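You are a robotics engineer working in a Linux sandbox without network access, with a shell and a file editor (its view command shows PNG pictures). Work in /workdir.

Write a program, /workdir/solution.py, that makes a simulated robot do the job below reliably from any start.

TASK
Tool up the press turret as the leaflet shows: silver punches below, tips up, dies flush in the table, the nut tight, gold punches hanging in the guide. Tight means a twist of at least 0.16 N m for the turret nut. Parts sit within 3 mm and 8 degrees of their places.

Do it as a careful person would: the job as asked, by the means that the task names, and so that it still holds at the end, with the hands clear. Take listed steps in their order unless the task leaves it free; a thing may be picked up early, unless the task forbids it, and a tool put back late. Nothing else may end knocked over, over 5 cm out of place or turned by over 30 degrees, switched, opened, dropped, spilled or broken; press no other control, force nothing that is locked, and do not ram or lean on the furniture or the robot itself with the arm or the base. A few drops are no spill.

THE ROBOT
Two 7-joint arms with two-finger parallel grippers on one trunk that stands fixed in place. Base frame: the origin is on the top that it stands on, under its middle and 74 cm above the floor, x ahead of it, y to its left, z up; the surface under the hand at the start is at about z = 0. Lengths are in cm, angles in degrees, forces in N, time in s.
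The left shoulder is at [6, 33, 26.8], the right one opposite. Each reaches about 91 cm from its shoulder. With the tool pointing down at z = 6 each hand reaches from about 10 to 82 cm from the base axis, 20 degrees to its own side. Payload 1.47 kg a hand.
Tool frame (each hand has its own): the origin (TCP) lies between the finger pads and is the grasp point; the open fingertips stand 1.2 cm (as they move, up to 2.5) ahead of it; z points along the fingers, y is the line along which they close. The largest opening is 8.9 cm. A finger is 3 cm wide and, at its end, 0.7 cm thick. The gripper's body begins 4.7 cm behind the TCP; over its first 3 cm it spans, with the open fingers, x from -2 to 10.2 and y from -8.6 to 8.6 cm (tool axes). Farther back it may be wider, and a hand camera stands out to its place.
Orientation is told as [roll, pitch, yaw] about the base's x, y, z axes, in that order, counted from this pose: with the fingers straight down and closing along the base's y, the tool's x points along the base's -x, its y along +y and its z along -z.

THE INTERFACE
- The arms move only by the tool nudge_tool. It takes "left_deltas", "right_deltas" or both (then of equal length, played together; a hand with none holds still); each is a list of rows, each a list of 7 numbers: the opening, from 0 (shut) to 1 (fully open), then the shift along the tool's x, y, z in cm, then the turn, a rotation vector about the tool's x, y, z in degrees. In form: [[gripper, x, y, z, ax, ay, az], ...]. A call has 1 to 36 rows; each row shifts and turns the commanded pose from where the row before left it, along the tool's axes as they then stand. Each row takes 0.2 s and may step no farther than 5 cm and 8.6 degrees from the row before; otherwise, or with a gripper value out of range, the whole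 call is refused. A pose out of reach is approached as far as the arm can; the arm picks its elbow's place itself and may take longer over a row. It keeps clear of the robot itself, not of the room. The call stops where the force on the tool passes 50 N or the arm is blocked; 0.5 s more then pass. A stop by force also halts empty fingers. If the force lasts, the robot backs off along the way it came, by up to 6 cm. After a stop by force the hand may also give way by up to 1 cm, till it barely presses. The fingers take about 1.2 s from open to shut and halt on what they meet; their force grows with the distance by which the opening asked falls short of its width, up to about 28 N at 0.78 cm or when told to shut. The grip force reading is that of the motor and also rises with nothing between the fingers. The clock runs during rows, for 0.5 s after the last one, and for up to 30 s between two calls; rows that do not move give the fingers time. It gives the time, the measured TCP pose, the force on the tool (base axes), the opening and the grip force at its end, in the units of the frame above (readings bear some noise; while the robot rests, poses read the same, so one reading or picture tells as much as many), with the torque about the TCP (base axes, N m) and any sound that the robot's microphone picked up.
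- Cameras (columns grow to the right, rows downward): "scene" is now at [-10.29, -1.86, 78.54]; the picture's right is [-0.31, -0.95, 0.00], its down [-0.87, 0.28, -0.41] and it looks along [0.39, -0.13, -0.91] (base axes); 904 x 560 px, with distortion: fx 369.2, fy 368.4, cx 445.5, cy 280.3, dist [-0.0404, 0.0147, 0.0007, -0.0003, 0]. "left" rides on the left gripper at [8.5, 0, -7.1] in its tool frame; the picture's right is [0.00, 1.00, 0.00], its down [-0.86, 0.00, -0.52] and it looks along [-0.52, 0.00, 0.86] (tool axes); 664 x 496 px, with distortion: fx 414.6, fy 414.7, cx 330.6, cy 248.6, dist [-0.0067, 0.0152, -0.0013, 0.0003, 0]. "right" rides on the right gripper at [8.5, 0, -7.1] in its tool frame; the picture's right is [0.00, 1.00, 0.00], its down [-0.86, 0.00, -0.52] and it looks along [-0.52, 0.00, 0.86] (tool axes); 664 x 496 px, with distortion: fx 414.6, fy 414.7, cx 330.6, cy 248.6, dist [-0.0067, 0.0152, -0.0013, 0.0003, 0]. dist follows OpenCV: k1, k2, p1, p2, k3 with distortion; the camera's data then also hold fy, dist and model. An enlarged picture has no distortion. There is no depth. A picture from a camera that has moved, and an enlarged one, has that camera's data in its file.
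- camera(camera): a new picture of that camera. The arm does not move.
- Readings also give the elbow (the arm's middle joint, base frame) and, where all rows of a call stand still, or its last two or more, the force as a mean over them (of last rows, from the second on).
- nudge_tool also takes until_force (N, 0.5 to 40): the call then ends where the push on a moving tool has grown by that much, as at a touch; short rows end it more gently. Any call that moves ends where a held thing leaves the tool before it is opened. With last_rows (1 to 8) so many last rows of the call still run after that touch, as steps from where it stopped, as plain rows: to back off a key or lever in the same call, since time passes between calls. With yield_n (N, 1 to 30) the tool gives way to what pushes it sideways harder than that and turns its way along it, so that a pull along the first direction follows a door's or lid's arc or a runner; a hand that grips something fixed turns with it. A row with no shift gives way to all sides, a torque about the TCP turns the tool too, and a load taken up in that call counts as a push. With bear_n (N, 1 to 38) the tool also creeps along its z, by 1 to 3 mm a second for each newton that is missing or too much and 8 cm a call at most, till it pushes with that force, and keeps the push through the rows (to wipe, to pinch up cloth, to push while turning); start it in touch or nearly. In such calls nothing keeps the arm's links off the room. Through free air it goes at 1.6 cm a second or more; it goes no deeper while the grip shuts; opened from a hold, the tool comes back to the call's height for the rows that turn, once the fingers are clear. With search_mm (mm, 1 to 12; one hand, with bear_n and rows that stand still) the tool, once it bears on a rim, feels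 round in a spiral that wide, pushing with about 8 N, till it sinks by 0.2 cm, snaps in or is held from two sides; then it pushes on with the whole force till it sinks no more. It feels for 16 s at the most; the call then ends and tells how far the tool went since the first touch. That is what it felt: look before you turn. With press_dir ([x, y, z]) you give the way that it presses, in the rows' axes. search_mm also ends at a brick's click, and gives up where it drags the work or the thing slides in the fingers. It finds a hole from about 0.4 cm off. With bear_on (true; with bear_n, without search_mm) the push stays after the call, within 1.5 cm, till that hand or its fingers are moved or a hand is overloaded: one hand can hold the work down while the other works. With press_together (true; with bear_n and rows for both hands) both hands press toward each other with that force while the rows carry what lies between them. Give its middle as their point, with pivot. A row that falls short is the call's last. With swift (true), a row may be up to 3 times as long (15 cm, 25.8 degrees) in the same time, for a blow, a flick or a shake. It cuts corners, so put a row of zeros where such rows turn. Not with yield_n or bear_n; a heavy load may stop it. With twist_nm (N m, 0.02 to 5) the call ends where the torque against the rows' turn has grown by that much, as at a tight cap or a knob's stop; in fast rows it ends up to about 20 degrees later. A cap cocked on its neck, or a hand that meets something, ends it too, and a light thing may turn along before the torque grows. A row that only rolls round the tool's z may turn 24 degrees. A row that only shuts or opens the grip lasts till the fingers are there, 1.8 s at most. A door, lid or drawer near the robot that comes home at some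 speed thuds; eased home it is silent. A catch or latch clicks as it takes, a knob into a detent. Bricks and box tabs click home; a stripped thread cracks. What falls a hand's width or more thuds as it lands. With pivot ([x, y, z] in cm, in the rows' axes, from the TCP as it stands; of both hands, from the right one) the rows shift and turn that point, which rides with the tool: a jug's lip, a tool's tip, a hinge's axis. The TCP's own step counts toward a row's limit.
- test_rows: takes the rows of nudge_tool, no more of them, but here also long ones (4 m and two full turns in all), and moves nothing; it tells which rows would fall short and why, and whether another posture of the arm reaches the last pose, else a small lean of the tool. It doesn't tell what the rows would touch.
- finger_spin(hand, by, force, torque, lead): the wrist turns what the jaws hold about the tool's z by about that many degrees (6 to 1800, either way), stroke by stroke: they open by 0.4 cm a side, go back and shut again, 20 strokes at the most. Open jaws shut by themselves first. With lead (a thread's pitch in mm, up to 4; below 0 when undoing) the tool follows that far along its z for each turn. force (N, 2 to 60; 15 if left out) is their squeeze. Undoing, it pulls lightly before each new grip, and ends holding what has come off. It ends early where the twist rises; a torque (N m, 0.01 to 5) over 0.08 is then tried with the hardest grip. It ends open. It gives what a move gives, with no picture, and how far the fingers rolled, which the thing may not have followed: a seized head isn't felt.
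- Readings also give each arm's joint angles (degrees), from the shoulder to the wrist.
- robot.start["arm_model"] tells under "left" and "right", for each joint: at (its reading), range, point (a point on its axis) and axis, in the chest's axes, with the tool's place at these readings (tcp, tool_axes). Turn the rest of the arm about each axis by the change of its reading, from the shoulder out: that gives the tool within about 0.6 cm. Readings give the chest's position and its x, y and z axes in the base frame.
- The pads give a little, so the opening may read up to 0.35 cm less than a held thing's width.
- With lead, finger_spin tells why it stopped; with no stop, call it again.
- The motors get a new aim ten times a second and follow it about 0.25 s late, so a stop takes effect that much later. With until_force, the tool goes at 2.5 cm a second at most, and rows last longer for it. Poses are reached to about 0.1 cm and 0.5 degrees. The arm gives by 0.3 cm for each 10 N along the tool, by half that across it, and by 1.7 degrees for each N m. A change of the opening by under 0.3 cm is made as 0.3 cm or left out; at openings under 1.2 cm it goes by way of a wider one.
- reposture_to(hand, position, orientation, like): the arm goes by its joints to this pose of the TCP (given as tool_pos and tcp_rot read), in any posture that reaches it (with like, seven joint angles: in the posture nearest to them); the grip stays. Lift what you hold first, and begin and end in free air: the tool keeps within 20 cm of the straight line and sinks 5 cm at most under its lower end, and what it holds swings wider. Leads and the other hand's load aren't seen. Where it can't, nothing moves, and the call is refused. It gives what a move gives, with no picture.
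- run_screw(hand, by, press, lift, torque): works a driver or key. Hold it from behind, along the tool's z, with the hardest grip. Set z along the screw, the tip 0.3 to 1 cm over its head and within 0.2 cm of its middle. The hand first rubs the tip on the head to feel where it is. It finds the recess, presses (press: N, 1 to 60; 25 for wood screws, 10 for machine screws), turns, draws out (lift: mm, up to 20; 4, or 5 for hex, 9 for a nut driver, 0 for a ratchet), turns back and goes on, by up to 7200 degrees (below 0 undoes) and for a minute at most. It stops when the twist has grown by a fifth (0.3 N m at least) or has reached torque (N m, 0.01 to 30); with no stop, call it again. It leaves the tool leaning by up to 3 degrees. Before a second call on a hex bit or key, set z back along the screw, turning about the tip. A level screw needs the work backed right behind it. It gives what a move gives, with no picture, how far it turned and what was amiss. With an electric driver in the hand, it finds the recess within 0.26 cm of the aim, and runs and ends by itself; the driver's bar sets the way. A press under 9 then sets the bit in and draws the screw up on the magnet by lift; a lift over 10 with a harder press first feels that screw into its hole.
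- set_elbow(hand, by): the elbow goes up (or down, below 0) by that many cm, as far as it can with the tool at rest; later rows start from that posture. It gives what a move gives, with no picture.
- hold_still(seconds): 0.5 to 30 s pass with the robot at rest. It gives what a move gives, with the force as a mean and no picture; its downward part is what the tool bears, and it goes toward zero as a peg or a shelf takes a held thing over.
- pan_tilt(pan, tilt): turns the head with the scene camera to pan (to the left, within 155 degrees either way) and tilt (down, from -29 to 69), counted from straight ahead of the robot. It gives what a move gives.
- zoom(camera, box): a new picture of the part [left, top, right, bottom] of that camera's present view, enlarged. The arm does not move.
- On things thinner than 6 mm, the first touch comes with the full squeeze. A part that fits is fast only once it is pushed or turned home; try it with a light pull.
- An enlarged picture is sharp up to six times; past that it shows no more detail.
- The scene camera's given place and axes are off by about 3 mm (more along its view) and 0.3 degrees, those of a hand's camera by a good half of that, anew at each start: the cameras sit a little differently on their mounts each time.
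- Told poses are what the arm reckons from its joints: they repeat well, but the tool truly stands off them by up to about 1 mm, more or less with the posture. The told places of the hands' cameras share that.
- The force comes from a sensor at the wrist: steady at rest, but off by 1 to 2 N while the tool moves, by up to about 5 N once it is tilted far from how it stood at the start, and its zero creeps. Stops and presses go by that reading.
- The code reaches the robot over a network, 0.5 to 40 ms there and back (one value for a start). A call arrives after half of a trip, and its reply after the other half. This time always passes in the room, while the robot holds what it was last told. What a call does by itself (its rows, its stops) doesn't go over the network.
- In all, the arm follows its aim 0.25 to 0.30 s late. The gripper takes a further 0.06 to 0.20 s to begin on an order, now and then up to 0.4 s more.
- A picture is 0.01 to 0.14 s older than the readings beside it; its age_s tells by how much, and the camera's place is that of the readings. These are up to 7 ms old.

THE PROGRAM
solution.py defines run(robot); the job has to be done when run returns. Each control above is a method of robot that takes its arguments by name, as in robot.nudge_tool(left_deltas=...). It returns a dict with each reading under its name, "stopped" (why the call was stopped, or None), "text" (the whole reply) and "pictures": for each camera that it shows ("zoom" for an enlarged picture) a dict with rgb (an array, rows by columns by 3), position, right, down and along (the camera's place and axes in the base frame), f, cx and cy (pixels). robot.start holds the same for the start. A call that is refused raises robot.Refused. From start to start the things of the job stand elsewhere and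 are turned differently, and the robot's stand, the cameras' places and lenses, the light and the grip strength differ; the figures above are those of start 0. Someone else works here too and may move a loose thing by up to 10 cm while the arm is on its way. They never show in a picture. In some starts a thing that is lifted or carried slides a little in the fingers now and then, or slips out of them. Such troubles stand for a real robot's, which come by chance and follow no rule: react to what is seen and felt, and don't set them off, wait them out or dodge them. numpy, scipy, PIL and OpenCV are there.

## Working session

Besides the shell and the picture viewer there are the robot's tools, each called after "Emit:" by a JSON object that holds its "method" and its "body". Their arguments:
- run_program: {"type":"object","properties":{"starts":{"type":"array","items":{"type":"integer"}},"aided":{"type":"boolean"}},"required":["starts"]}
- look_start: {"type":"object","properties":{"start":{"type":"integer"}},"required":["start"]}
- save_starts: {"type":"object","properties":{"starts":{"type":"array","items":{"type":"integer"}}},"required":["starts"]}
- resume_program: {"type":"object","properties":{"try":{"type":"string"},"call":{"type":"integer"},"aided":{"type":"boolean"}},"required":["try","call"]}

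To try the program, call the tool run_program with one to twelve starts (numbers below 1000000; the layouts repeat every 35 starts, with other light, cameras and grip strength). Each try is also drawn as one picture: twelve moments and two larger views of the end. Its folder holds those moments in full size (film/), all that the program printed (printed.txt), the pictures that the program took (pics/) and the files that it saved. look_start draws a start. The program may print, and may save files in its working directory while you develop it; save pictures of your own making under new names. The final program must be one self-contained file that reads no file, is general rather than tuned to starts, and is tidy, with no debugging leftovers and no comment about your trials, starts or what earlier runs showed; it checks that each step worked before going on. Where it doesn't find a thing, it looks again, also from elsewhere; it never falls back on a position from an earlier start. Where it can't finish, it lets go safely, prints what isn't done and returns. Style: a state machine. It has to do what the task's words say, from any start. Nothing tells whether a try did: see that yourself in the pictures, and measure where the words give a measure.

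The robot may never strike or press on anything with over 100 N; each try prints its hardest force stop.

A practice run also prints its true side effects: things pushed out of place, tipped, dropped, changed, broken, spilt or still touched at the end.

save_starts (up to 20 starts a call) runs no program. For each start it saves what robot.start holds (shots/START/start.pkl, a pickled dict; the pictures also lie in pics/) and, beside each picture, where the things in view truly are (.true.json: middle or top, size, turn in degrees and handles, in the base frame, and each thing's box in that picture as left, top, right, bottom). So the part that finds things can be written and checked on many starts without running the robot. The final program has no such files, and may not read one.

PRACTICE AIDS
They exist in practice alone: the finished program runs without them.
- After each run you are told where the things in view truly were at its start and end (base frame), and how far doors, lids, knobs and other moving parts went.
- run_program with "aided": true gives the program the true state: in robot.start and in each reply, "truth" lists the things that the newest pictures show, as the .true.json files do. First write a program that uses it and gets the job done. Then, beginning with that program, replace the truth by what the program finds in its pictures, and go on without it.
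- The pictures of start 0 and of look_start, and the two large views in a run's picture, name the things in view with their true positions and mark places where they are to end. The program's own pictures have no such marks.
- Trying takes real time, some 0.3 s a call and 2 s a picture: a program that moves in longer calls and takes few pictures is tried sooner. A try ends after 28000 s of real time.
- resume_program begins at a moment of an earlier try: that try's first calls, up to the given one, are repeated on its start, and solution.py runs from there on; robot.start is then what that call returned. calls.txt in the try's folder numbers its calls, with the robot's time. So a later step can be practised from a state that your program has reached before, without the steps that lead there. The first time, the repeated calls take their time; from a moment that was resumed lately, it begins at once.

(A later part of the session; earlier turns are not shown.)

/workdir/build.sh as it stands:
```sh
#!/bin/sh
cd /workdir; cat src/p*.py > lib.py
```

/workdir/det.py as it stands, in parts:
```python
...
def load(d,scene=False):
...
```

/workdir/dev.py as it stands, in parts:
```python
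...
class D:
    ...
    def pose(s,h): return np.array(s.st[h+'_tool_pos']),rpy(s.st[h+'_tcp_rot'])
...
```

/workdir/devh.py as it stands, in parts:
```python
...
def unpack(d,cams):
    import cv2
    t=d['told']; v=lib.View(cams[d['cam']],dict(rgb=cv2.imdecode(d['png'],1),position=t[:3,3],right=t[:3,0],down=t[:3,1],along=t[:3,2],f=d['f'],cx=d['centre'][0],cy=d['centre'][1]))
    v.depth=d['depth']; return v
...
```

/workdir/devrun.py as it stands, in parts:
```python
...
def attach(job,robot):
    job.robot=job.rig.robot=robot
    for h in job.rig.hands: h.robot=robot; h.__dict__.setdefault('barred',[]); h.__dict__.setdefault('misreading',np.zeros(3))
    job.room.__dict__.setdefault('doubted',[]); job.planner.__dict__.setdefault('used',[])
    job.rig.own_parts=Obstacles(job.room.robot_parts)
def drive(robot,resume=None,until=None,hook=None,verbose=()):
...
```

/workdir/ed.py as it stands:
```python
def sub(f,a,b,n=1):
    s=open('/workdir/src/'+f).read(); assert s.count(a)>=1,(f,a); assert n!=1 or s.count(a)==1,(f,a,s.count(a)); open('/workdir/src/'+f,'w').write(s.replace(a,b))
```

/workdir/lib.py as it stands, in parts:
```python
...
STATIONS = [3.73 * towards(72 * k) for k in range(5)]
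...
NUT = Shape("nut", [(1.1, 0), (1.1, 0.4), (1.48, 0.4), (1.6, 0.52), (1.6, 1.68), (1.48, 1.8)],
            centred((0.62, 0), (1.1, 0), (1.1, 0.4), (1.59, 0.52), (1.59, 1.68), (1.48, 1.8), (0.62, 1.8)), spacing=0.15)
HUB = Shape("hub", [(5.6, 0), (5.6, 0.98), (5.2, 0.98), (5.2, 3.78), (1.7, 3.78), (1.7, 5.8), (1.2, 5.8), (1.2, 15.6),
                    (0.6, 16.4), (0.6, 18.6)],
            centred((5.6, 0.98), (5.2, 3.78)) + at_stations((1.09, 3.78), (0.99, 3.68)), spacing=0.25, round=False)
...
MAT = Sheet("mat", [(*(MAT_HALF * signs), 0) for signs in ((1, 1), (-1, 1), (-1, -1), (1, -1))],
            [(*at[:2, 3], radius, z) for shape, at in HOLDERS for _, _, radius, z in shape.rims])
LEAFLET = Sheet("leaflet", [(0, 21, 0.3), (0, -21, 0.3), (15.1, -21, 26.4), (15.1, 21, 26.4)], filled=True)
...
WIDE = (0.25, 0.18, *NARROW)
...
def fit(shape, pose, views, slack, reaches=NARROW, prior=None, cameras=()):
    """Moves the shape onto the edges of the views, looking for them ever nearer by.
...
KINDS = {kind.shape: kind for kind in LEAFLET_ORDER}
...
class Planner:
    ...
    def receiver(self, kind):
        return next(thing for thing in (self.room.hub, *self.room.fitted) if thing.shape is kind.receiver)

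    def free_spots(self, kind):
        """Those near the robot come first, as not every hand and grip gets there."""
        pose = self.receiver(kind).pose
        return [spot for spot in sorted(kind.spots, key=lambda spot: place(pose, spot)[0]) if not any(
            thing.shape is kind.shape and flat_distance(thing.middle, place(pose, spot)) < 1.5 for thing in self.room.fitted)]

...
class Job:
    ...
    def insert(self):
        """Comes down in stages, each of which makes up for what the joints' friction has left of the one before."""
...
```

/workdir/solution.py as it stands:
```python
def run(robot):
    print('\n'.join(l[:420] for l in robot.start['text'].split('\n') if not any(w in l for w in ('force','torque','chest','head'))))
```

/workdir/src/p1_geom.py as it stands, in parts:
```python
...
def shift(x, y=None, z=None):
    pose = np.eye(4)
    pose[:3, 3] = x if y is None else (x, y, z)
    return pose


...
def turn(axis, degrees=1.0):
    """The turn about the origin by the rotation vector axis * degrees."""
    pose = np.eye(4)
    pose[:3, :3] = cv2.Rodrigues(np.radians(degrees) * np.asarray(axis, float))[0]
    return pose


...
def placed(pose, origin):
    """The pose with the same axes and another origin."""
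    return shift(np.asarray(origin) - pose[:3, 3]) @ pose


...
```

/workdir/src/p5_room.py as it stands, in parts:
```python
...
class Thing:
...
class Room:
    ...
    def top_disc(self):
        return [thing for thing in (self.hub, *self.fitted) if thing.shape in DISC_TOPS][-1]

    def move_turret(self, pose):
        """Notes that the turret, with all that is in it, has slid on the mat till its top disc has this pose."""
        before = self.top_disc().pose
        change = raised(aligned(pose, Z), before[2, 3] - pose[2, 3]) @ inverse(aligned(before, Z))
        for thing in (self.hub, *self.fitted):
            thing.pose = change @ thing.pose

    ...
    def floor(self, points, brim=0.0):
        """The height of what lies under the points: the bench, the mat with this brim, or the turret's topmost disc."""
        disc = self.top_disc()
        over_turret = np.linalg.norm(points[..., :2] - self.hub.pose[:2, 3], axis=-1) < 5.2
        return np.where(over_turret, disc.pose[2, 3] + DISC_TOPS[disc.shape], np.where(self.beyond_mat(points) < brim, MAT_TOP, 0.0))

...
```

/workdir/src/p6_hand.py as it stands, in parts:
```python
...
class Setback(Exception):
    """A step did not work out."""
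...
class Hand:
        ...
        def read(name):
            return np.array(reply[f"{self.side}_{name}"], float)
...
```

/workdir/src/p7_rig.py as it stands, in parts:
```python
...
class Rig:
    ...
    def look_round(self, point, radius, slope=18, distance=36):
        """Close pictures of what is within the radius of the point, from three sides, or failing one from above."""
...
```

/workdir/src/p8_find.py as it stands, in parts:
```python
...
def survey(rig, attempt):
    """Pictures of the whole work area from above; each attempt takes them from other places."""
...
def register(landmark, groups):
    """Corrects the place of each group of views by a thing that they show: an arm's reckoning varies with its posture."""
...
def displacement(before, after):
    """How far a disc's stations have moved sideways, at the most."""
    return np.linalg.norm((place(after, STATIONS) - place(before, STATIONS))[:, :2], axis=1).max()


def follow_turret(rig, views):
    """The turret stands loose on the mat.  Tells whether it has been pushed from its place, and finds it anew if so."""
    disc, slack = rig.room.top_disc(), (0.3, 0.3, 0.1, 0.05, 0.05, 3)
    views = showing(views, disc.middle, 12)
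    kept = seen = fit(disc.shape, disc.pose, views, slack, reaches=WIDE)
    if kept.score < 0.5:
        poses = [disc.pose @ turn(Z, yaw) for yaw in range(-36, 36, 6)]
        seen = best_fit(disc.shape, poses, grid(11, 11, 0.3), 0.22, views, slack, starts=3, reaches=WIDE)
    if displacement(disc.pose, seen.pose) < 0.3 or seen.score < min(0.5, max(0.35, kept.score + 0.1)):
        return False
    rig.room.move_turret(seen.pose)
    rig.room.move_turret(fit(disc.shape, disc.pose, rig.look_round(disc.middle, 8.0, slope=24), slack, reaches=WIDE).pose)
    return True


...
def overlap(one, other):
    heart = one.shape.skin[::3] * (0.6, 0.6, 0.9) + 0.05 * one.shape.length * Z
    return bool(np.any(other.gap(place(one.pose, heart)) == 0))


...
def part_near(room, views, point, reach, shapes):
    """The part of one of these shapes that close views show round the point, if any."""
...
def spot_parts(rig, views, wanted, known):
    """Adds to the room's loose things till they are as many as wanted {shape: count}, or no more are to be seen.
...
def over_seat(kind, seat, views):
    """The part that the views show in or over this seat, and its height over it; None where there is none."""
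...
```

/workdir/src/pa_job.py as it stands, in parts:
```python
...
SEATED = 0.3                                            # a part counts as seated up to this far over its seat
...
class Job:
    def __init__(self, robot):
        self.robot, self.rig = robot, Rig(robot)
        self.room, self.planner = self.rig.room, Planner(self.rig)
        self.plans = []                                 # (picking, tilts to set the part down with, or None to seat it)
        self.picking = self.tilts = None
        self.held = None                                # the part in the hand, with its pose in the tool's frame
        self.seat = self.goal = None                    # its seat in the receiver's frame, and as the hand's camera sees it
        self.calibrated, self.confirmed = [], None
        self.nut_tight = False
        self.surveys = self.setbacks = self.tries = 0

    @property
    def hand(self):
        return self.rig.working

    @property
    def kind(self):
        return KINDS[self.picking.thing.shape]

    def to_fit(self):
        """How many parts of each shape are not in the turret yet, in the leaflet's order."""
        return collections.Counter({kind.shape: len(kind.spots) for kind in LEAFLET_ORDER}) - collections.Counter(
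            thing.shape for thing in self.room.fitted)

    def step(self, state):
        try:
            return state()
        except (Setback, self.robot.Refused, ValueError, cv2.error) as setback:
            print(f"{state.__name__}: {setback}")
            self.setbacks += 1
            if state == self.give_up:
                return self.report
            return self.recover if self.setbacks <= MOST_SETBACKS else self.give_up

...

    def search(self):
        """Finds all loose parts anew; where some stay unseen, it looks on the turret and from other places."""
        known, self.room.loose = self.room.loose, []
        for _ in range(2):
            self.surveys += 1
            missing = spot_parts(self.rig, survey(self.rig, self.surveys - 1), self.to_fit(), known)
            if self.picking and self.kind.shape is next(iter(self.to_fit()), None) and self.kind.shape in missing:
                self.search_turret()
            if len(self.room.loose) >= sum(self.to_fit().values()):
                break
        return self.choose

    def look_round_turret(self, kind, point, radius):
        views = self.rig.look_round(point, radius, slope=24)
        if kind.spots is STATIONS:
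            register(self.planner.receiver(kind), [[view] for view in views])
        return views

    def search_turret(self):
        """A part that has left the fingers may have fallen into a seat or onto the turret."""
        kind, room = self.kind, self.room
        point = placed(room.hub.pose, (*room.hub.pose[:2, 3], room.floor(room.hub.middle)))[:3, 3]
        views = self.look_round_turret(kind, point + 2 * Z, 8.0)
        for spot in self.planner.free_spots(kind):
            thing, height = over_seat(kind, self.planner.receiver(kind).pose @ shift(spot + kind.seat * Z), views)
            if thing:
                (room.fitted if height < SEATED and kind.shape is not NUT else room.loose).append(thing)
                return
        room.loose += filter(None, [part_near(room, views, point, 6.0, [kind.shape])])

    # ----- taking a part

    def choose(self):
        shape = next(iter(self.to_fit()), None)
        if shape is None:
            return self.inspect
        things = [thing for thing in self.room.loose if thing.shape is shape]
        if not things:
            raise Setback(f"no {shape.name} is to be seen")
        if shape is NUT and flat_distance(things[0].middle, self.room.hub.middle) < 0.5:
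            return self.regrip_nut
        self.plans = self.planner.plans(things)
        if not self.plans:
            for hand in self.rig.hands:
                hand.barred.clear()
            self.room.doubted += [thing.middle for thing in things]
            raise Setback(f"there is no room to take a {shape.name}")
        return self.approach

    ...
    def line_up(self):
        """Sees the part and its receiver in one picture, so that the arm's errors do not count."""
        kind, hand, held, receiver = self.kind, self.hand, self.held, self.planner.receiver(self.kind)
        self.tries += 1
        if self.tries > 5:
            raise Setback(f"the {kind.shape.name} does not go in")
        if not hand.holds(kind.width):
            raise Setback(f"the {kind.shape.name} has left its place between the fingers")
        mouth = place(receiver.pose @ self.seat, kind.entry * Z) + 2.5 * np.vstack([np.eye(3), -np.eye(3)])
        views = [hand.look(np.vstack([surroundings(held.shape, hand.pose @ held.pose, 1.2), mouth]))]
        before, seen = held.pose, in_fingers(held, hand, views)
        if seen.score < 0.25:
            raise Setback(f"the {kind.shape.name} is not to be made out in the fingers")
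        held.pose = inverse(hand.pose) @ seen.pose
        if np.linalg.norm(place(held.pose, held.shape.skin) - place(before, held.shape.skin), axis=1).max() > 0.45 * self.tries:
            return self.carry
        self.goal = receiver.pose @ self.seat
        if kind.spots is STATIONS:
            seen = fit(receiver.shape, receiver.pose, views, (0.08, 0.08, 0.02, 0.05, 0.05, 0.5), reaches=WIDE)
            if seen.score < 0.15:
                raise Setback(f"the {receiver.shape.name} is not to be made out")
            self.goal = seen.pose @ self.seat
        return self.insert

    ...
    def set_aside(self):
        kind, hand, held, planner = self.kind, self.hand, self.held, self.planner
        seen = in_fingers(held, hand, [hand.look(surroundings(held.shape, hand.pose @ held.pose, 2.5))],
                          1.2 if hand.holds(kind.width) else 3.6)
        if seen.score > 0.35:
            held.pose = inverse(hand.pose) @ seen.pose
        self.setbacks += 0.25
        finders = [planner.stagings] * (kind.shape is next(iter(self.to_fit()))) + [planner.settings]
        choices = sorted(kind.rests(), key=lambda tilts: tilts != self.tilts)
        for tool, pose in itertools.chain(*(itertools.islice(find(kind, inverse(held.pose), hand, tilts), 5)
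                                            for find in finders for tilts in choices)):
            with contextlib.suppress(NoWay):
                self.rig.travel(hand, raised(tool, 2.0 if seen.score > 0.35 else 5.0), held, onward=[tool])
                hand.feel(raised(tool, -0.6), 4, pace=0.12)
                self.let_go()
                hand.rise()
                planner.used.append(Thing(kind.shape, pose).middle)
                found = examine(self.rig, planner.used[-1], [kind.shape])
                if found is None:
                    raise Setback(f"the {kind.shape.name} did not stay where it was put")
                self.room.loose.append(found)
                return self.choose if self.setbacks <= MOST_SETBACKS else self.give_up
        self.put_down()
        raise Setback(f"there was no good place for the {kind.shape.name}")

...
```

```bash
cd /workdir && python - <<'EOF'
from ed import sub
s=open('src/pa_job.py').read()
a=s.index('    def search(self):'); b=s.index('    # ----- taking a part')
s=s[:a]+'''    def search(self):
        """Finds all loose parts anew; where some stay unseen, it looks on the turret and from other places."""
        room, self.shaken = self.room, True
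        known, room.loose = room.loose, []
        for _ in range(2):
            self.surveys += 1
            views = survey(self.rig, self.surveys - 1)
            if follow_turret(self.rig, views) and self.due:
                room.fitted = [thing for thing in room.fitted if thing.shape is not self.due.shape]
                self.search_turret()
            missing = spot_parts(self.rig, views, self.to_fit(), known)
            if self.picking and self.due and self.due.shape in missing:
                self.search_turret()
            if len(room.loose) >= sum(self.to_fit().values()):
                break
        self.shaken = False
        return self.choose

    def look_round_turret(self, kind, point, radius):
        views = self.rig.look_round(point, radius, slope=24)
        if kind.spots is STATIONS:
            register(self.planner.receiver(kind), [[view] for view in views])
        return views

    def search_turret(self):
        """A part that has left the fingers may have fallen into a seat or onto the turret."""
        kind, room = self.due, self.room
        point = placed(room.hub.pose, (*room.hub.pose[:2, 3], room.floor(room.hub.middle)))[:3, 3]
        views = self.look_round_turret(kind, point + 2 * Z, 8.0)
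        count = len(room.fitted) + len(room.loose)
        for spot in self.planner.free_spots(kind):
            thing, height = over_seat(kind, self.planner.receiver(kind).pose @ shift(spot + kind.seat * Z), views)
            if thing and not any(overlap(thing, other) for other in room.loose):
                (room.fitted if height < SEATED and kind.shape is not NUT else room.loose).append(thing)
        if len(room.fitted) + len(room.loose) == count:
            room.loose += filter(None, [part_near(room, views, point, 6.0, [kind.shape])])

'''+s[b:]
open('src/pa_job.py','w').write(s)
sub('pa_job.py','''    def to_fit(self):''','''    @property
    def due(self):
        """The kind of part whose turn it is."""
        return KINDS.get(next(iter(self.to_fit()), None))

    def to_fit(self):''')
sub('pa_job.py','''        self.nut_tight = False
''','''        self.nut_tight = False
        self.shaken = False                             # whether things may have moved since they were last looked at
''')
sub('pa_job.py','''            self.setbacks += 1
            if state == self.give_up:''','''            self.setbacks, self.shaken = self.setbacks + 1, True
            if state == self.give_up:''')
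sub('pa_job.py','''        room, self.shaken = self.room, True
        known''','''        room = self.room
        known''')
sub('pa_job.py','''        shape = next(iter(self.to_fit()), None)
        if shape is None:
            return self.inspect
        things =''','''        if self.shaken:
            return self.search
        if self.due is None:
            return self.inspect
        shape = self.due.shape
        things =''')
sub('pa_job.py','''[planner.stagings] * (kind.shape is next(iter(self.to_fit())))''','''[planner.stagings] * (kind is self.due)''')
sub('pa_job.py','''            if seen.score < 0.15:
                raise Setback(f"the {receiver.shape.name} is not to be made out")
''','''            if seen.score < 0.15 or seen.score < 0.35 and displacement(receiver.pose, seen.pose) > 0.3:
                raise Setback(f"the {receiver.shape.name} is not where it was")
''')
EOF
./build.sh; sed -i "s/job.planner.__dict__.setdefault('used',\[\])/job.planner.__dict__.setdefault('used',[]); job.__dict__.setdefault('shaken',False)/" devrun.py
cat > t51.py <<'EOF'
from det import *
import types
np.set_printoptions(precision=2,suppress=True)
rng=np.random.default_rng(1)
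for d in sys.argv[1:]:
    S=pickle.load(open(f'runs/016_start{d}/S.pkl','rb')); views=[unpack(v,S['cams']) for v in S['views'] if v['cam']!='scene']
    room=Room([(6,33,0),(6,-33,0)]); room.mat=Thing(MAT,S['mat']); room.hub=Thing(HUB,S['hub']); room.leaflet=Thing(LEAFLET,S['leaflet'],1)
    groups=[views[k:k+4] for k in range(0,len(views),4)]; it=iter(groups)
    rig=types.SimpleNamespace(room=room,working=None,look_down=lambda p: next(it,[]),look_round=lambda *a,**k:[])
    v=survey(rig,0); true=room.hub.pose.copy()
    k=fit(HUB,true,v,(0.3,0.3,0.1,0.05,0.05,3),reaches=WIDE); print(d,'kept %.2f disp %.2f'%(k.score,displacement(true,k.pose)),end=' | ')
    for dist,ang in ((0,0),(0.6,8),(3,20),(9,-30)):
        a=rng.uniform(0,6.28); room.hub.pose=shift(dist*np.cos(a),dist*np.sin(a),0)@true@turn(Z,ang); t=time.time()
        r=follow_turret(rig,v); print(r,'%.2f %.0fs'%(displacement(true,room.hub.pose),time.time()-t),end='; ')
    print(flush=True)
EOF
(python t51.py 0 4 5 11 12 13 &  python t51.py 14 15 22 24 28 33; wait) 2>&1 | cut -c1-200
```

```text
0 kept 0.64 disp 0.04 | False 0.00 0s; True 0.04 14s; True 0.04 14s; True 0.04 14s; 
14 kept 0.62 disp 0.02 | False 0.00 0s; True 0.02 15s; True 0.03 15s; True 0.02 13s; 
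4 kept 0.63 disp 0.02 | False 0.00 0s; True 0.02 13s; True 0.02 12s; True 0.03 10s; 
15 kept 0.62 disp 0.05 | False 0.00 0s; True 0.05 13s; True 0.05 13s; True 0.05 11s; 
5 kept 0.64 disp 0.08 | False 0.00 0s; True 0.08 13s; True 0.08 12s; True 0.08 9s; 
22 kept 0.64 disp 0.03 | False 0.00 0s; True 0.03 13s; True 0.03 11s; True 0.03 10s; 
11 kept 0.64 disp 0.02 | False 0.00 0s; True 0.02 13s; True 0.02 13s; True 0.02 11s; 
24 kept 0.63 disp 0.04 | False 0.00 0s; True 0.04 14s; True 0.04 13s; True 0.04 9s; 
28 kept 0.63 disp 0.07 | False 0.00 0s; True 0.07 12s; True 0.07 12s; True 0.07 12s; 
12 kept 0.61 disp 0.02 | False 0.00 0s; True 0.02 14s; True 0.02 13s; True 0.02 13s; 
33 kept 0.65 disp 0.04 | False 0.00 0s; True 0.04 14s; True 0.04 12s; True 0.04 14s; 
13 kept 0.59 disp 0.06 | False 0.00 0s; True 0.06 13s; True 0.06 13s; True 0.06 11s; 
```

```bash
cd /workdir && python - <<'EOF'
from ed import sub
sub('p8_find.py','''    if displacement(disc.pose, seen.pose) < 0.3 or''','''    if displacement(disc.pose, seen.pose) < 0.2 or''')
EOF
./build.sh; mkdir -p bak/src_08; cp src/* bak/src_08/; cat > stub.py <<'EOF'
import sys; sys.path.insert(0,'/workdir')
from devrun import *
T0=time.time()
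FAKES={'19':{2:(0.6,8),5:(0.5,3),8:(1.0,15),11:(0.6,5),12:(0.5,0),15:(1.0,10)}}.get(os.getcwd().split('start')[-1],{})
def until(job,state):
    if state and state.__name__=='approach' and len(job.room.fitted) in FAKES:
        d,a=FAKES.pop(len(job.room.fitted)); print('FAKE move',d,a)
        job.room.move_turret(shift(d*.7,d*.7,0)@job.room.top_disc().pose@turn(Z,a))
    return time.time()-T0>5400
def run(robot): drive(robot,until=until)
EOF
cp stub.py solution.py
```

```text
(no output)
```

Emit:
{"method": "run_program", "body": {"starts": [9,10,11,16,18,19], "aided": true}}

```text
start 9: the program ran to its end; ended at 1435 s after 764 calls; force stops 0; side effects: none; picture: runs/035_start9/film.png
truly, at the start (base frame, cm): die table middle [37.4, -16.5, 4.4], turned -90.0 degrees; punch guide middle [37.4, -30.2, 2.6], turned -90.0 degrees; lower punch middle [19.2, 5.3, 4.2], turned -18.0 degrees; turret die middle [42.9, 9.1, 1.7], turned 9.0 degrees; upper punch middle [20.7, -27.8, 4.2], turned -147.0 degrees; lower punch middle [35.1, 10.3, 4.2], turned -8.0 degrees; turret die middle [19.6, 14.7, 1.7], turned -141.0 degrees; upper punch middle [26.4, -22.7, 4.2], turned -155.0 degrees; lower punch middle [25.7, 19.0, 4.2], turned 141.0 degrees; turret die middle [39.0, 14.4, 1.7], turned -156.0 degrees; upper punch middle [22.2, -15.4, 4.2], turned -138.0 degrees; lower punch middle [41.9, 22.0, 4.2], turned -73.0 degrees; turret die middle [43.8, 4.6, 1.4], turned 169.0 degrees; upper punch middle [20.5, -19.4, 4.2], turned 160.0 degrees; lower punch middle [19.4, 26.7, 4.2], turned 55.0 degrees; turret die middle [44.0, 28.8, 1.3], turned -105.0 degrees
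truly, at the end (base frame, cm): die table middle [25.5, -3.0, 10.2], turned -90.0 degrees; punch guide middle [25.5, -3.0, 15.6], turned -18.0 degrees; turret die middle [25.5, -6.6, 8.7], turned 170.0 degrees; upper punch middle [27.8, 0.0, 13.4], turned -106.0 degrees; turret die middle [27.7, 0.0, 8.7], turned -158.0 degrees; upper punch middle [22.1, -4.1, 13.4], turned -145.0 degrees; turret die middle [23.4, 0.0, 8.7], turned 0.0 degrees; upper punch middle [23.4, 0.0, 13.4], turned -93.0 degrees; lower punch middle [22.0, -4.2, 5.8], turned 116.0 degrees; turret die middle [29.1, -4.1, 8.7], turned 59.0 degrees; upper punch middle [25.6, -6.8, 13.4], turned 19.0 degrees; turret die middle [22.0, -4.1, 8.7], turned -85.0 degrees; upper punch middle [29.1, -4.1, 13.4], turned 152.0 degrees; turret nut middle [25.5, -3.0, 18.3], turned -8.0 degrees; catch tray middle [37.0, -90.0, 13.5], turned -90.0 degrees
left: {} setbacks 2.5 real 2672

start 10: the program ran to its end; ended at 1072 s after 519 calls; force stops 0; side effects: none; picture: runs/035_start10/film.png
truly, at the start (base frame, cm): die table middle [37.4, -26.5, 4.4], turned -90.0 degrees; punch guide middle [37.4, -40.2, 2.6], turned -90.0 degrees; lower punch middle [21.5, 0.9, 4.2], turned 19.0 degrees; turret die middle [19.7, 7.2, 1.7], turned -76.0 degrees; upper punch middle [19.9, -22.9, 4.2], turned 57.0 degrees; lower punch middle [32.5, -1.3, 4.2], turned -56.0 degrees; turret die middle [40.9, 18.8, 1.7], turned 53.0 degrees; upper punch middle [34.4, -14.2, 4.2], turned 85.0 degrees; lower punch middle [38.7, -3.2, 4.2], turned -37.0 degrees; turret die middle [22.2, 13.4, 1.7], turned -47.0 degrees; lower punch middle [32.3, 4.7, 4.2], turned 25.0 degrees; turret die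 middle [32.6, 9.9, 1.7], turned -22.0 degrees; upper punch middle [22.7, -27.3, 4.2], turned -103.0 degrees; lower punch middle [34.0, 20.0, 4.2], turned -40.0 degrees; turret die middle [42.4, 12.6, 1.7], turned 51.0 degrees; turret leaflet middle [57.0, -10.4, 13.3], turned -89.0 degrees
truly, at the end (base frame, cm): die table middle [25.5, -13.0, 10.2], turned -90.0 degrees; punch guide middle [25.5, -13.0, 15.6], turned 54.0 degrees; turret die middle [23.4, -10.0, 8.7], turned 118.0 degrees; upper punch middle [27.8, -10.1, 13.4], turned 159.0 degrees; lower punch middle [23.4, -10.0, 5.8], turned 82.0 degrees; turret die middle [22.1, -14.1, 8.7], turned -170.0 degrees; upper punch middle [22.0, -14.2, 13.4], turned 109.0 degrees; lower punch middle [29.0, -14.1, 5.8], turned -108.0 degrees; turret die middle [29.0, -14.1, 8.7], turned -65.0 degrees; upper punch middle [29.1, -14.2, 13.4], turned -175.0 degrees; lower punch middle [25.5, -16.7, 5.8], turned -77.0 degrees; turret die middle [27.7, -10.0, 8.7], turned 30.0 degrees; upper punch middle [25.5, -16.8, 13.4], turned 167.0 degrees; lower punch middle [22.0, -14.1, 5.8], turned 171.0 degrees; turret die middle [25.6, -16.7, 8.7], turned 119.0 degrees; upper punch middle [23.4, -10.1, 13.4], turned 47.0 degrees
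left: {} setbacks 0.25 real 2131

start 11: the program ran to its end; ended at 1192 s after 578 calls; force stops 0; side effects: none; picture: runs/035_start11/film.png
truly, at the start (base frame, cm): die table middle [40.4, -17.4, 4.4], turned 106.0 degrees; punch guide middle [37.4, -40.2, 2.6], turned -90.0 degrees; lower punch middle [28.2, -35.8, 4.2], turned 0.0 degrees; turret die middle [21.2, 8.9, 1.7], turned 58.0 degrees; upper punch middle [26.1, -23.4, 4.2], turned 167.0 degrees; lower punch middle [34.3, -7.2, 4.2], turned -99.0 degrees; turret die middle [41.6, 6.2, 1.7], turned 167.0 degrees; upper punch middle [19.1, -36.5, 4.2], turned 147.0 degrees; lower punch middle [32.1, 3.8, 4.2], turned 103.0 degrees; turret die middle [37.0, -3.1, 1.7], turned -118.0 degrees; upper punch middle [23.7, -1.8, 4.2], turned -24.0 degrees; lower punch middle [42.4, -4.1, 4.2], turned -81.0 degrees; turret die middle [41.4, 13.9, 1.7], turned 20.0 degrees; upper punch middle [23.1, -27.7, 4.2], turned 49.0 degrees; lower punch middle [27.0, 24.5, 0.8], turned -173.0 degrees; turret die middle [37.2, 6.1, 1.7], turned 135.0 degrees
truly, at the end (base frame, cm): die table middle [25.5, -13.0, 10.2], turned 54.0 degrees; punch guide middle [25.5, -13.0, 15.6], turned -90.0 degrees; turret die middle [29.0, -14.2, 8.7], turned 83.0 degrees; upper punch middle [23.3, -10.1, 13.4], turned -162.0 degrees; lower punch middle [25.5, -16.7, 5.8], turned -105.0 degrees; turret die middle [27.7, -10.0, 8.7], turned -115.0 degrees; upper punch middle [29.1, -14.1, 13.4], turned 104.0 degrees; lower punch middle [22.0, -14.2, 5.8], turned -104.0 degrees; turret die middle [23.4, -10.1, 8.7], turned -159.0 degrees; upper punch middle [22.1, -14.2, 13.4], turned -77.0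 degrees; lower punch middle [23.4, -10.0, 5.8], turned -8.0 degrees; turret die middle [22.0, -14.1, 8.7], turned -148.0 degrees; upper punch middle [27.7, -10.0, 13.4], turned 144.0 degrees; lower punch middle [29.0, -14.2, 5.8], turned -128.0 degrees; turret die middle [25.5, -16.7, 8.7], turned -157.0 degrees; upper punch middle [25.6, -16.8, 13.4], turned 74.0 degrees
left: {} setbacks 1.0 real 2226

start 16: the program ran to its end; ended at 1219 s after 588 calls; force stops 0; side effects: none; picture: runs/035_start16/film.png
truly, at the start (base frame, cm): die table middle [40.6, -26.8, 4.4], turned -91.0 degrees; punch guide middle [37.4, -40.2, 2.6], turned -90.0 degrees; lower punch middle [24.0, 0.8, 4.2], turned -161.0 degrees; turret die middle [43.9, 10.7, 1.3], turned -151.0 degrees; upper punch middle [28.8, -23.5, 4.2], turned -90.0 degrees; lower punch middle [20.9, -3.1, 4.2], turned -157.0 degrees; turret die middle [39.0, -18.1, 1.7], turned 83.0 degrees; upper punch middle [22.3, -32.2, 4.2], turned 151.0 degrees; lower punch middle [20.4, 13.7, 4.2], turned -118.0 degrees; turret die middle [37.2, -12.4, 1.7], turned -51.0 degrees; upper punch middle [28.8, -33.5, 4.2], turned -90.0 degrees; lower punch middle [39.4, 9.2, 4.2], turned 35.0 degrees; turret die middle [44.0, 20.0, 1.3], turned 157.0 degrees; upper punch middle [24.5, -25.8, 4.2], turned 46.0 degrees; lower punch middle [33.0, 14.3, 4.2], turned -147.0 degrees; turret die middle [34.7, 6.7, 1.7], turned 165.0 degrees
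truly, at the end (base frame, cm): die table middle [25.5, -13.0, 10.2], turned -90.0 degrees; punch guide middle [25.5, -13.0, 15.6], turned -18.0 degrees; turret die middle [29.0, -14.1, 8.7], turned 101.0 degrees; upper punch middle [25.6, -16.6, 13.4], turned 42.0 degrees; turret die middle [23.4, -10.0, 8.7], turned -92.0 degrees; upper punch middle [27.7, -9.9, 13.4], turned 155.0 degrees; turret die middle [22.0, -14.1, 8.7], turned 178.0 degrees; upper punch middle [22.0, -14.2, 13.4], turned -75.0 degrees; lower punch middle [22.0, -14.2, 5.8], turned -145.0 degrees; turret die middle [27.7, -10.0, 8.7], turned 60.0 degrees; upper punch middle [23.3, -9.9, 13.4], turned -41.0 degrees; lower punch middle [25.5, -16.7, 5.8], turned 43.0 degrees; turret die middle [25.5, -16.7, 8.7], turned 109.0 degrees; upper punch middle [29.1, -14.0, 13.4], turned 10.0 degrees; turret nut middle [25.5, -13.0, 18.3], turned 176.0 degrees
left: {} setbacks 0.5 real 2377

start 18: the program ran to its end; ended at 1133 s after 561 calls; force stops 0; side effects: none; picture: runs/035_start18/film.png
truly, at the start (base frame, cm): die table middle [37.4, -26.5, 4.4], turned -90.0 degrees; punch guide middle [37.4, -40.2, 2.6], turned -90.0 degrees; lower punch middle [34.8, -2.5, 4.2], turned -77.0 degrees; turret die middle [43.8, 11.9, 1.4], turned 100.0 degrees; upper punch middle [25.2, -35.0, 4.2], turned 134.0 degrees; lower punch middle [27.7, -0.3, 4.2], turned -146.0 degrees; turret die middle [32.7, 9.1, 1.7], turned -124.0 degrees; upper punch middle [19.3, -23.7, 4.2], turned 141.0 degrees; lower punch middle [24.2, 6.2, 4.2], turned 150.0 degrees; turret die middle [33.6, 4.6, 1.7], turned -33.0 degrees; upper punch middle [24.2, -27.3, 4.2], turned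 20.0 degrees; lower punch middle [22.3, 10.2, 4.2], turned 96.0 degrees; turret die middle [43.9, 17.1, 1.3], turned 176.0 degrees; upper punch middle [19.0, -31.9, 4.2], turned -127.0 degrees; lower punch middle [28.1, 28.2, 3.4], turned 90.0 degrees; turret die middle [35.7, 17.6, 1.7], turned -122.0 degrees
truly, at the end (base frame, cm): die table middle [25.5, -13.0, 10.2], turned -162.0 degrees; punch guide middle [25.5, -12.9, 15.6], turned -18.0 degrees; lower punch middle [23.4, -10.0, 5.8], turned 28.0 degrees; turret die middle [27.7, -10.0, 8.7], turned 29.0 degrees; upper punch middle [23.3, -9.9, 13.4], turned 9.0 degrees; lower punch middle [25.5, -16.7, 5.8], turned 68.0 degrees; turret die middle [25.5, -16.6, 8.7], turned 141.0 degrees; upper punch middle [29.1, -14.1, 13.4], turned 151.0 degrees; turret die middle [23.4, -10.0, 8.7], turned 165.0 degrees; upper punch middle [22.1, -14.1, 13.4], turned 89.0 degrees; lower punch middle [29.0, -14.1, 5.8], turned 123.0 degrees; turret die middle [29.0, -14.1, 8.7], turned 173.0 degrees; upper punch middle [27.7, -9.9, 13.4], turned -108.0 degrees; lower punch middle [22.0, -14.1, 5.8], turned -73.0 degrees; turret die middle [22.0, -14.1, 8.7], turned 97.0 degrees; upper punch middle [25.6, -16.6, 13.4], turned -14.0 degrees
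left: {} setbacks 0.5 real 2208

start 19: the program ran to its end; ended at 2924 s after 1543 calls; force stops 0; side effects: none; picture: runs/035_start19/film.png
truly, at the start (base frame, cm): die table middle [40.3, -25.3, 4.4], turned -69.0 degrees; punch guide middle [37.4, -40.2, 2.6], turned -90.0 degrees; lower punch middle [24.0, -3.4, 4.2], turned -58.0 degrees; turret die middle [40.1, 21.9, 1.3], turned -58.0 degrees; upper punch middle [25.6, -33.7, 4.2], turned 86.0 degrees; lower punch middle [22.0, -27.4, 4.2], turned 25.0 degrees; turret die middle [23.5, 7.7, 1.7], turned 99.0 degrees; upper punch middle [33.4, -2.4, 4.2], turned -27.0 degrees; lower punch middle [32.6, 9.2, 4.2], turned 142.0 degrees; turret die middle [19.4, 3.1, 1.7], turned -130.0 degrees; upper punch middle [25.6, -38.9, 4.2], turned 156.0 degrees; lower punch middle [38.2, 3.1, 4.2], turned -112.0 degrees; turret die middle [41.4, 11.6, 1.7], turned 162.0 degrees; lower punch middle [31.7, 16.5, 4.2], turned 103.0 degrees; turret die middle [40.8, -8.3, 1.7], turned -96.0 degrees; upper punch middle [25.3, -45.6, 4.2], turned 127.0 degrees
truly, at the end (base frame, cm): die table middle [25.5, -13.0, 10.2], turned -90.0 degrees; punch guide middle [37.4, -40.2, 2.6], turned -90.0 degrees; lower punch middle [29.0, -14.1, 5.8], turned -108.0 degrees; turret die middle [40.3, 21.7, 1.4], turned -51.0 degrees; upper punch middle [25.6, -33.7, 4.2], turned 86.0 degrees; lower punch middle [27.7, -10.0, 5.8], turned 98.0 degrees; turret die middle [23.5, 7.7, 1.7], turned 99.0 degrees; upper punch middle [33.4, -2.4, 4.2], turned -27.0 degrees; lower punch middle [25.5, -16.7, 5.8], turned 86.0 degrees; turret die middle [19.4, 3.1, 1.7], turned -130.0 degrees; upper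 punch middle [25.6, -38.9, 4.2], turned 156.0 degrees; lower punch middle [23.3, -10.0, 5.8], turned -8.0 degrees; turret die middle [41.4, 11.6, 1.7], turned 162.0 degrees; upper punch middle [21.1, -36.3, 4.2], turned -84.0 degrees; lower punch middle [22.0, -14.1, 5.8], turned -106.0 degrees; turret die middle [40.8, -8.3, 1.7], turned -96.0 degrees
left: {'die table': 1, 'die': 5, 'punch guide': 1, 'nut': 1, 'upper punch': 5} setbacks 12.25 real 5444
```

```bash
cd /workdir; grep -n -E '^(FAKE|== .*(search|set_aside|check)|[a-z_]+: )|follow_turret|over_seat die t|examine|plan die t' runs/035_start19/log.txt | cut -c1-175 | awk '/FAKE move 0.5/{f=1} f||/FAKE|follow|: the/' | head -80
```

```text
33:      fit follow_turret hub: [ 25.58 -13.08   1.02] lean 0.0 yaw -90.1 score 0.62/0.00 moved [-0.02 -0.01  0.22] [ 0.02 -0.    0.11]
104:FAKE move 0.6 8
120:line_up: the hub is not where it was
140:      fit follow_turret hub: [ 25.95 -12.73   0.82] lean 0.0 yaw -81.5 score 0.17/0.00 moved [-0.08 -0.08  0.02] [0.01 0.01 0.67]
141:      best follow_turret hub: [ 25.63 -13.09   1.  ] lean 0.0 score 0.55/0.00
142:      fit follow_turret hub: [ 25.6  -13.05   0.94] lean 0.0 yaw -90.1 score 0.57/0.00 moved [-0.03  0.04  0.14] [ 0.02 -0.01 -0.23]
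240:FAKE move 0.5 3
258:== [321] t=562 real=997 check  left
260:      best over_seat die table: [ 25.81 -12.74   6.97] lean 0.6 score 0.28/0.00
261:      best over_seat die table: [ 25.85 -12.82   6.6 ] lean 0.4 score 0.16/0.00
262:check: the die table is not home
264:== [333] t=579 real=1019 search  left
268:      fit follow_turret hub: [ 25.93 -12.81   1.05] lean 0.0 yaw -86.9 score 0.17/0.00 moved [-0.02 -0.11  0.25] [-0.01  0.01  0.21]
269:      best follow_turret hub: [ 25.73 -13.09   0.67] lean 0.0 score 0.28/0.00
271:      examine [ 38.69 -13.09   1.51] -> ('nut', array([ 38.64, -13.07,   1.7 ]), 0)
272:      best over_seat die table: [ 25.85 -12.82   6.61] lean 0.1 score 0.17/0.00
276:      fit follow_turret hub: [ 25.84 -12.77   0.85] lean 0.0 yaw -87.9 score 0.17/0.00 moved [-0.12 -0.07  0.05] [ 0.   -0.   -0.78]
277:      best follow_turret hub: [ 25.63 -13.1    1.11] lean 0.0 score 0.29/0.00
278:      best over_seat die table: [ 25.92 -12.82   7.07] lean 0.4 score 0.15/0.00
292:choose: no die table is to be seen
293:     plan die table [ 40.4  -25.34   4.42] left yaw -90 lean 9 5.3 None
295:== [442] t=789 real=1438 search  right
298:      fit follow_turret hub: [ 25.88 -12.78   0.84] lean 0.0 yaw -89.7 score 0.15/0.00 moved [-0.07 -0.08  0.04] [-0.01  0.   -2.59]
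299:      best follow_turret hub: [ 25.53 -13.1    1.  ] lean 0.0 score 0.26/0.00
301:      examine [40.86 -8.37  1.75] -> ('die', array([40.91, -8.36,  1.73]), 0)
302:      examine [19.55  3.01  1.79] -> ('die', array([19.52,  3.03,  1.71]), 0)
303:      examine [ 38.63 -13.12   1.63] -> ('nut', array([ 38.63, -13.08,   1.7 ]), 0)
304:      best over_seat die table: [ 25.9  -12.82   7.2 ] lean 0.2 score 0.15/0.00
306:      fit follow_turret hub: [ 25.84 -12.69   0.87] lean 0.0 yaw -88.8 score 0.15/0.00 moved [-0.12  0.01  0.07] [ 0.01  0.01 -1.64]
307:      best follow_turret hub: [ 25.45 -13.07   0.94] lean 0.0 score 0.28/0.00
308:      best over_seat die table: [ 25.94 -12.8    7.25] lean 0.1 score 0.14/0.00
322:choose: no die table is to be seen
323:     plan die table [ 40.4  -25.34   4.42] left yaw -90 lean 9 5.3 None
325:== [562] t=1011 real=1871 search  right
330:      fit follow_turret hub: [ 25.88 -12.71   0.67] lean 0.0 yaw -85.9 score 0.14/0.00 moved [-0.07 -0.01 -0.13] [ 0.   -0.    1.27]
331:      best follow_turret hub: [ 25.43 -13.26   0.75] lean 0.0 score 0.20/0.00
333:      examine [ 38.6  -13.16   1.66] -> ('nut', array([ 38.63, -13.08,   1.71]), 0)
334:      best over_seat die table: [ 25.92 -12.82   7.08] lean 0.4 score 0.15/0.00
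336:      fit follow_turret hub: [ 25.86 -12.74   0.88] lean 0.0 yaw -83.7 score 0.17/0.00 moved [-0.1  -0.04  0.08] [ 0.   -0.    3.42]
337:      best follow_turret hub: [ 25.45 -13.08   0.89] lean 0.0 score 0.29/0.00
338:      best over_seat die table: [ 25.93 -12.79   7.21] lean 0.1 score 0.14/0.00
352:choose: no die table is to be seen
353:     plan die table [ 40.4  -25.34   4.42] left yaw -90 lean 9 5.3 None
355:== [670] t=1201 real=2209 search  right
357:      fit follow_turret hub: [ 25.9  -12.78   0.78] lean 0.0 yaw -86.7 score 0.15/0.00 moved [-0.05 -0.08 -0.02] [-0.    0.    0.45]
358:      best follow_turret hub: [ 25.71 -13.13   0.8 ] lean 0.0 score 0.25/0.00
360:      examine [ 38.57 -13.17   1.67] -> ('nut', array([ 38.63, -13.07,   1.71]), 0)
361:      examine [19.6   3.03  1.93] -> ('die', array([19.53,  3.04,  1.71]), 0)
362:      examine [40.32 21.51  1.54] -> ('die', array([40.39, 21.62,  1.45]), 34)
363:      best over_seat die table: [ 25.94 -12.79   7.25] lean 0.2 score 0.13/0.00
365:      fit follow_turret hub: [ 25.88 -12.75   0.92] lean 0.0 yaw -87.6 score 0.17/0.00 moved [-0.07 -0.05  0.12] [ 0.01 -0.   -0.51]
366:      best follow_turret hub: [ 25.56 -13.08   1.06] lean 0.0 score 0.26/0.00
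367:      best over_seat die table: [ 25.99 -12.76   7.38] lean 0.4 score 0.13/0.00
381:choose: no die table is to be seen
382:     plan die table [ 40.4  -25.34   4.42] left yaw -90 lean 9 5.3 None
384:== [789] t=1421 real=2608 search  right
387:      fit follow_turret hub: [ 25.87 -12.8    0.86] lean 0.0 yaw -90.0 score 0.15/0.00 moved [-0.08 -0.1   0.06] [-0.01  0.   -2.86]
388:      best follow_turret hub: [ 25.72 -13.13   0.78] lean 0.0 score 0.23/0.00
390:      examine [19.63  3.02  1.94] -> ('die', array([19.53,  3.04,  1.71]), 1)
391:      examine [ 38.59 -13.17   1.71] -> ('nut', array([ 38.64, -13.08,   1.71]), 0)
392:      best over_seat die table: [ 25.95 -12.79   7.24] lean 0.1 score 0.14/0.00
394:      fit follow_turret hub: [ 25.88 -12.7    0.83] lean 0.0 yaw -87.4 score 0.17/0.00 moved [-0.07  0.01  0.03] [-0.    0.   -0.23]
395:      best follow_turret hub: [ 26.15 -13.     1.  ] lean 0.0 score 0.20/0.00
396:      best over_seat die table: [ 25.97 -12.72   7.46] lean 0.2 score 0.14/0.00
410:choose: no die table is to be seen
411:     plan die table [ 40.4  -25.34   4.42] left yaw -90 lean 9 5.3 None
413:== [901] t=1630 real=3000 search  right
415:      fit follow_turret hub: [ 25.87 -12.76   0.84] lean 0.0 yaw -88.4 score 0.15/0.00 moved [-0.08 -0.06  0.04] [ 0.    0.01 -1.3 ]
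416:      best follow_turret hub: [ 26.43 -13.5    0.82] lean 0.0 score 0.17/0.00
417:      examine [ 25.55 -45.63   3.81] -> ('upper punch', array([ 25.37, -45.69,   4.26]), 1)
418:      examine [19.51  3.05  1.74] -> ('die', array([19.5 ,  3.04,  1.71]), 0)
419:      best over_seat die table: [ 25.99 -12.72   7.62] lean 0.3 score 0.14/0.00
421:      fit follow_turret hub: [ 25.88 -12.74   1.  ] lean 0.0 yaw -84.6 score 0.21/0.00 moved [-0.07 -0.03  0.2 ] [0.01 0.01 2.57]
422:      best follow_turret hub: [ 25.46 -13.06   0.9 ] lean 0.0 score 0.31/0.00
423:      best over_seat die table: [ 25.93 -12.79   7.19] lean 0.2 score 0.14/0.00
437:choose: no die table is to be seen
438:     plan die table [ 40.4  -25.34   4.42] left yaw -90 lean 9 5.3 None
440:== [1010] t=1842 real=3390 search  right
442:      fit follow_turret hub: [ 25.91 -12.75   0.83] lean 0.0 yaw -87.1 score 0.15/0.00 moved [-0.05 -0.05  0.03] [-0.    0.01  0.03]
443:      best follow_turret hub: [ 25.62 -13.1    1.16] lean 0.0 score 0.30/0.00
```

```bash
cd /workdir && for s in 9 10 11 16 18; do echo "-- $s"; grep -n -E '^[a-z_]+: |follow_turret|reposture|out of reach' runs/035_start$s/log.txt | cut -c1-190; grep -c 'test:' runs/035_start$s/log.txt; grep -c reposture runs/035_start$s/calls.txt; grep -c '== .*line_up' runs/035_start$s/log.txt; done
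```

```text
-- 9
31:      fit follow_turret hub: [25.45 -3.11  1.04] lean 0.0 yaw -90.0 score 0.63/0.00 moved [-0.01 -0.02  0.24] [-0.   -0.02 -0.06]
66:carry: the left hand did not get through: stopped in row 10 (left hand): the held thing left the tool; the commanded pose is now the measured one
72:      fit follow_turret hub: [25.49 -3.11  1.04] lean 0.0 yaw -90.0 score 0.59/0.00 moved [ 0.03 -0.02  0.24] [ 0.01 -0.04 -0.05]
447:carry: the right hand did not get through: stopped in row 5 (right hand): the held thing left the tool; the commanded pose is now the measured one
453:      fit follow_turret punch guide: [25.47 -3.2  13.82] lean 0.1 yaw 126.0 score 0.59/0.00 moved [ 0.02 -0.11  0.02] [ 0.06  0.04 -0.08]
458:      fit follow_turret punch guide: [25.48 -3.26 13.76] lean 0.0 yaw 126.2 score 0.60/0.00 moved [ 0.03 -0.17 -0.04] [ 0.01 -0.03  0.05]
6
7
19
-- 10
33:      fit follow_turret hub: [ 25.55 -13.01   1.08] lean 0.0 yaw -90.1 score 0.61/0.00 moved [-0.06  0.    0.28] [ 0.01 -0.   -0.34]
8
4
19
-- 11
32:      fit follow_turret hub: [ 25.49 -13.03   1.08] lean 0.0 yaw -90.0 score 0.65/0.00 moved [-0.02 -0.01  0.28] [-0.01 -0.03 -0.04]
18
7
20
-- 16
32:      fit follow_turret hub: [ 25.37 -12.93   1.06] lean 0.0 yaw -90.0 score 0.64/0.00 moved [-0.   -0.06  0.26] [ 0.   -0.03 -0.01]
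0
10
21
-- 18
32:      fit follow_turret hub: [ 25.22 -12.81   1.06] lean 0.1 yaw -89.9 score 0.63/0.00 moved [-0.03  0.02  0.26] [-0.02 -0.05  0.08]
1
7
20
```

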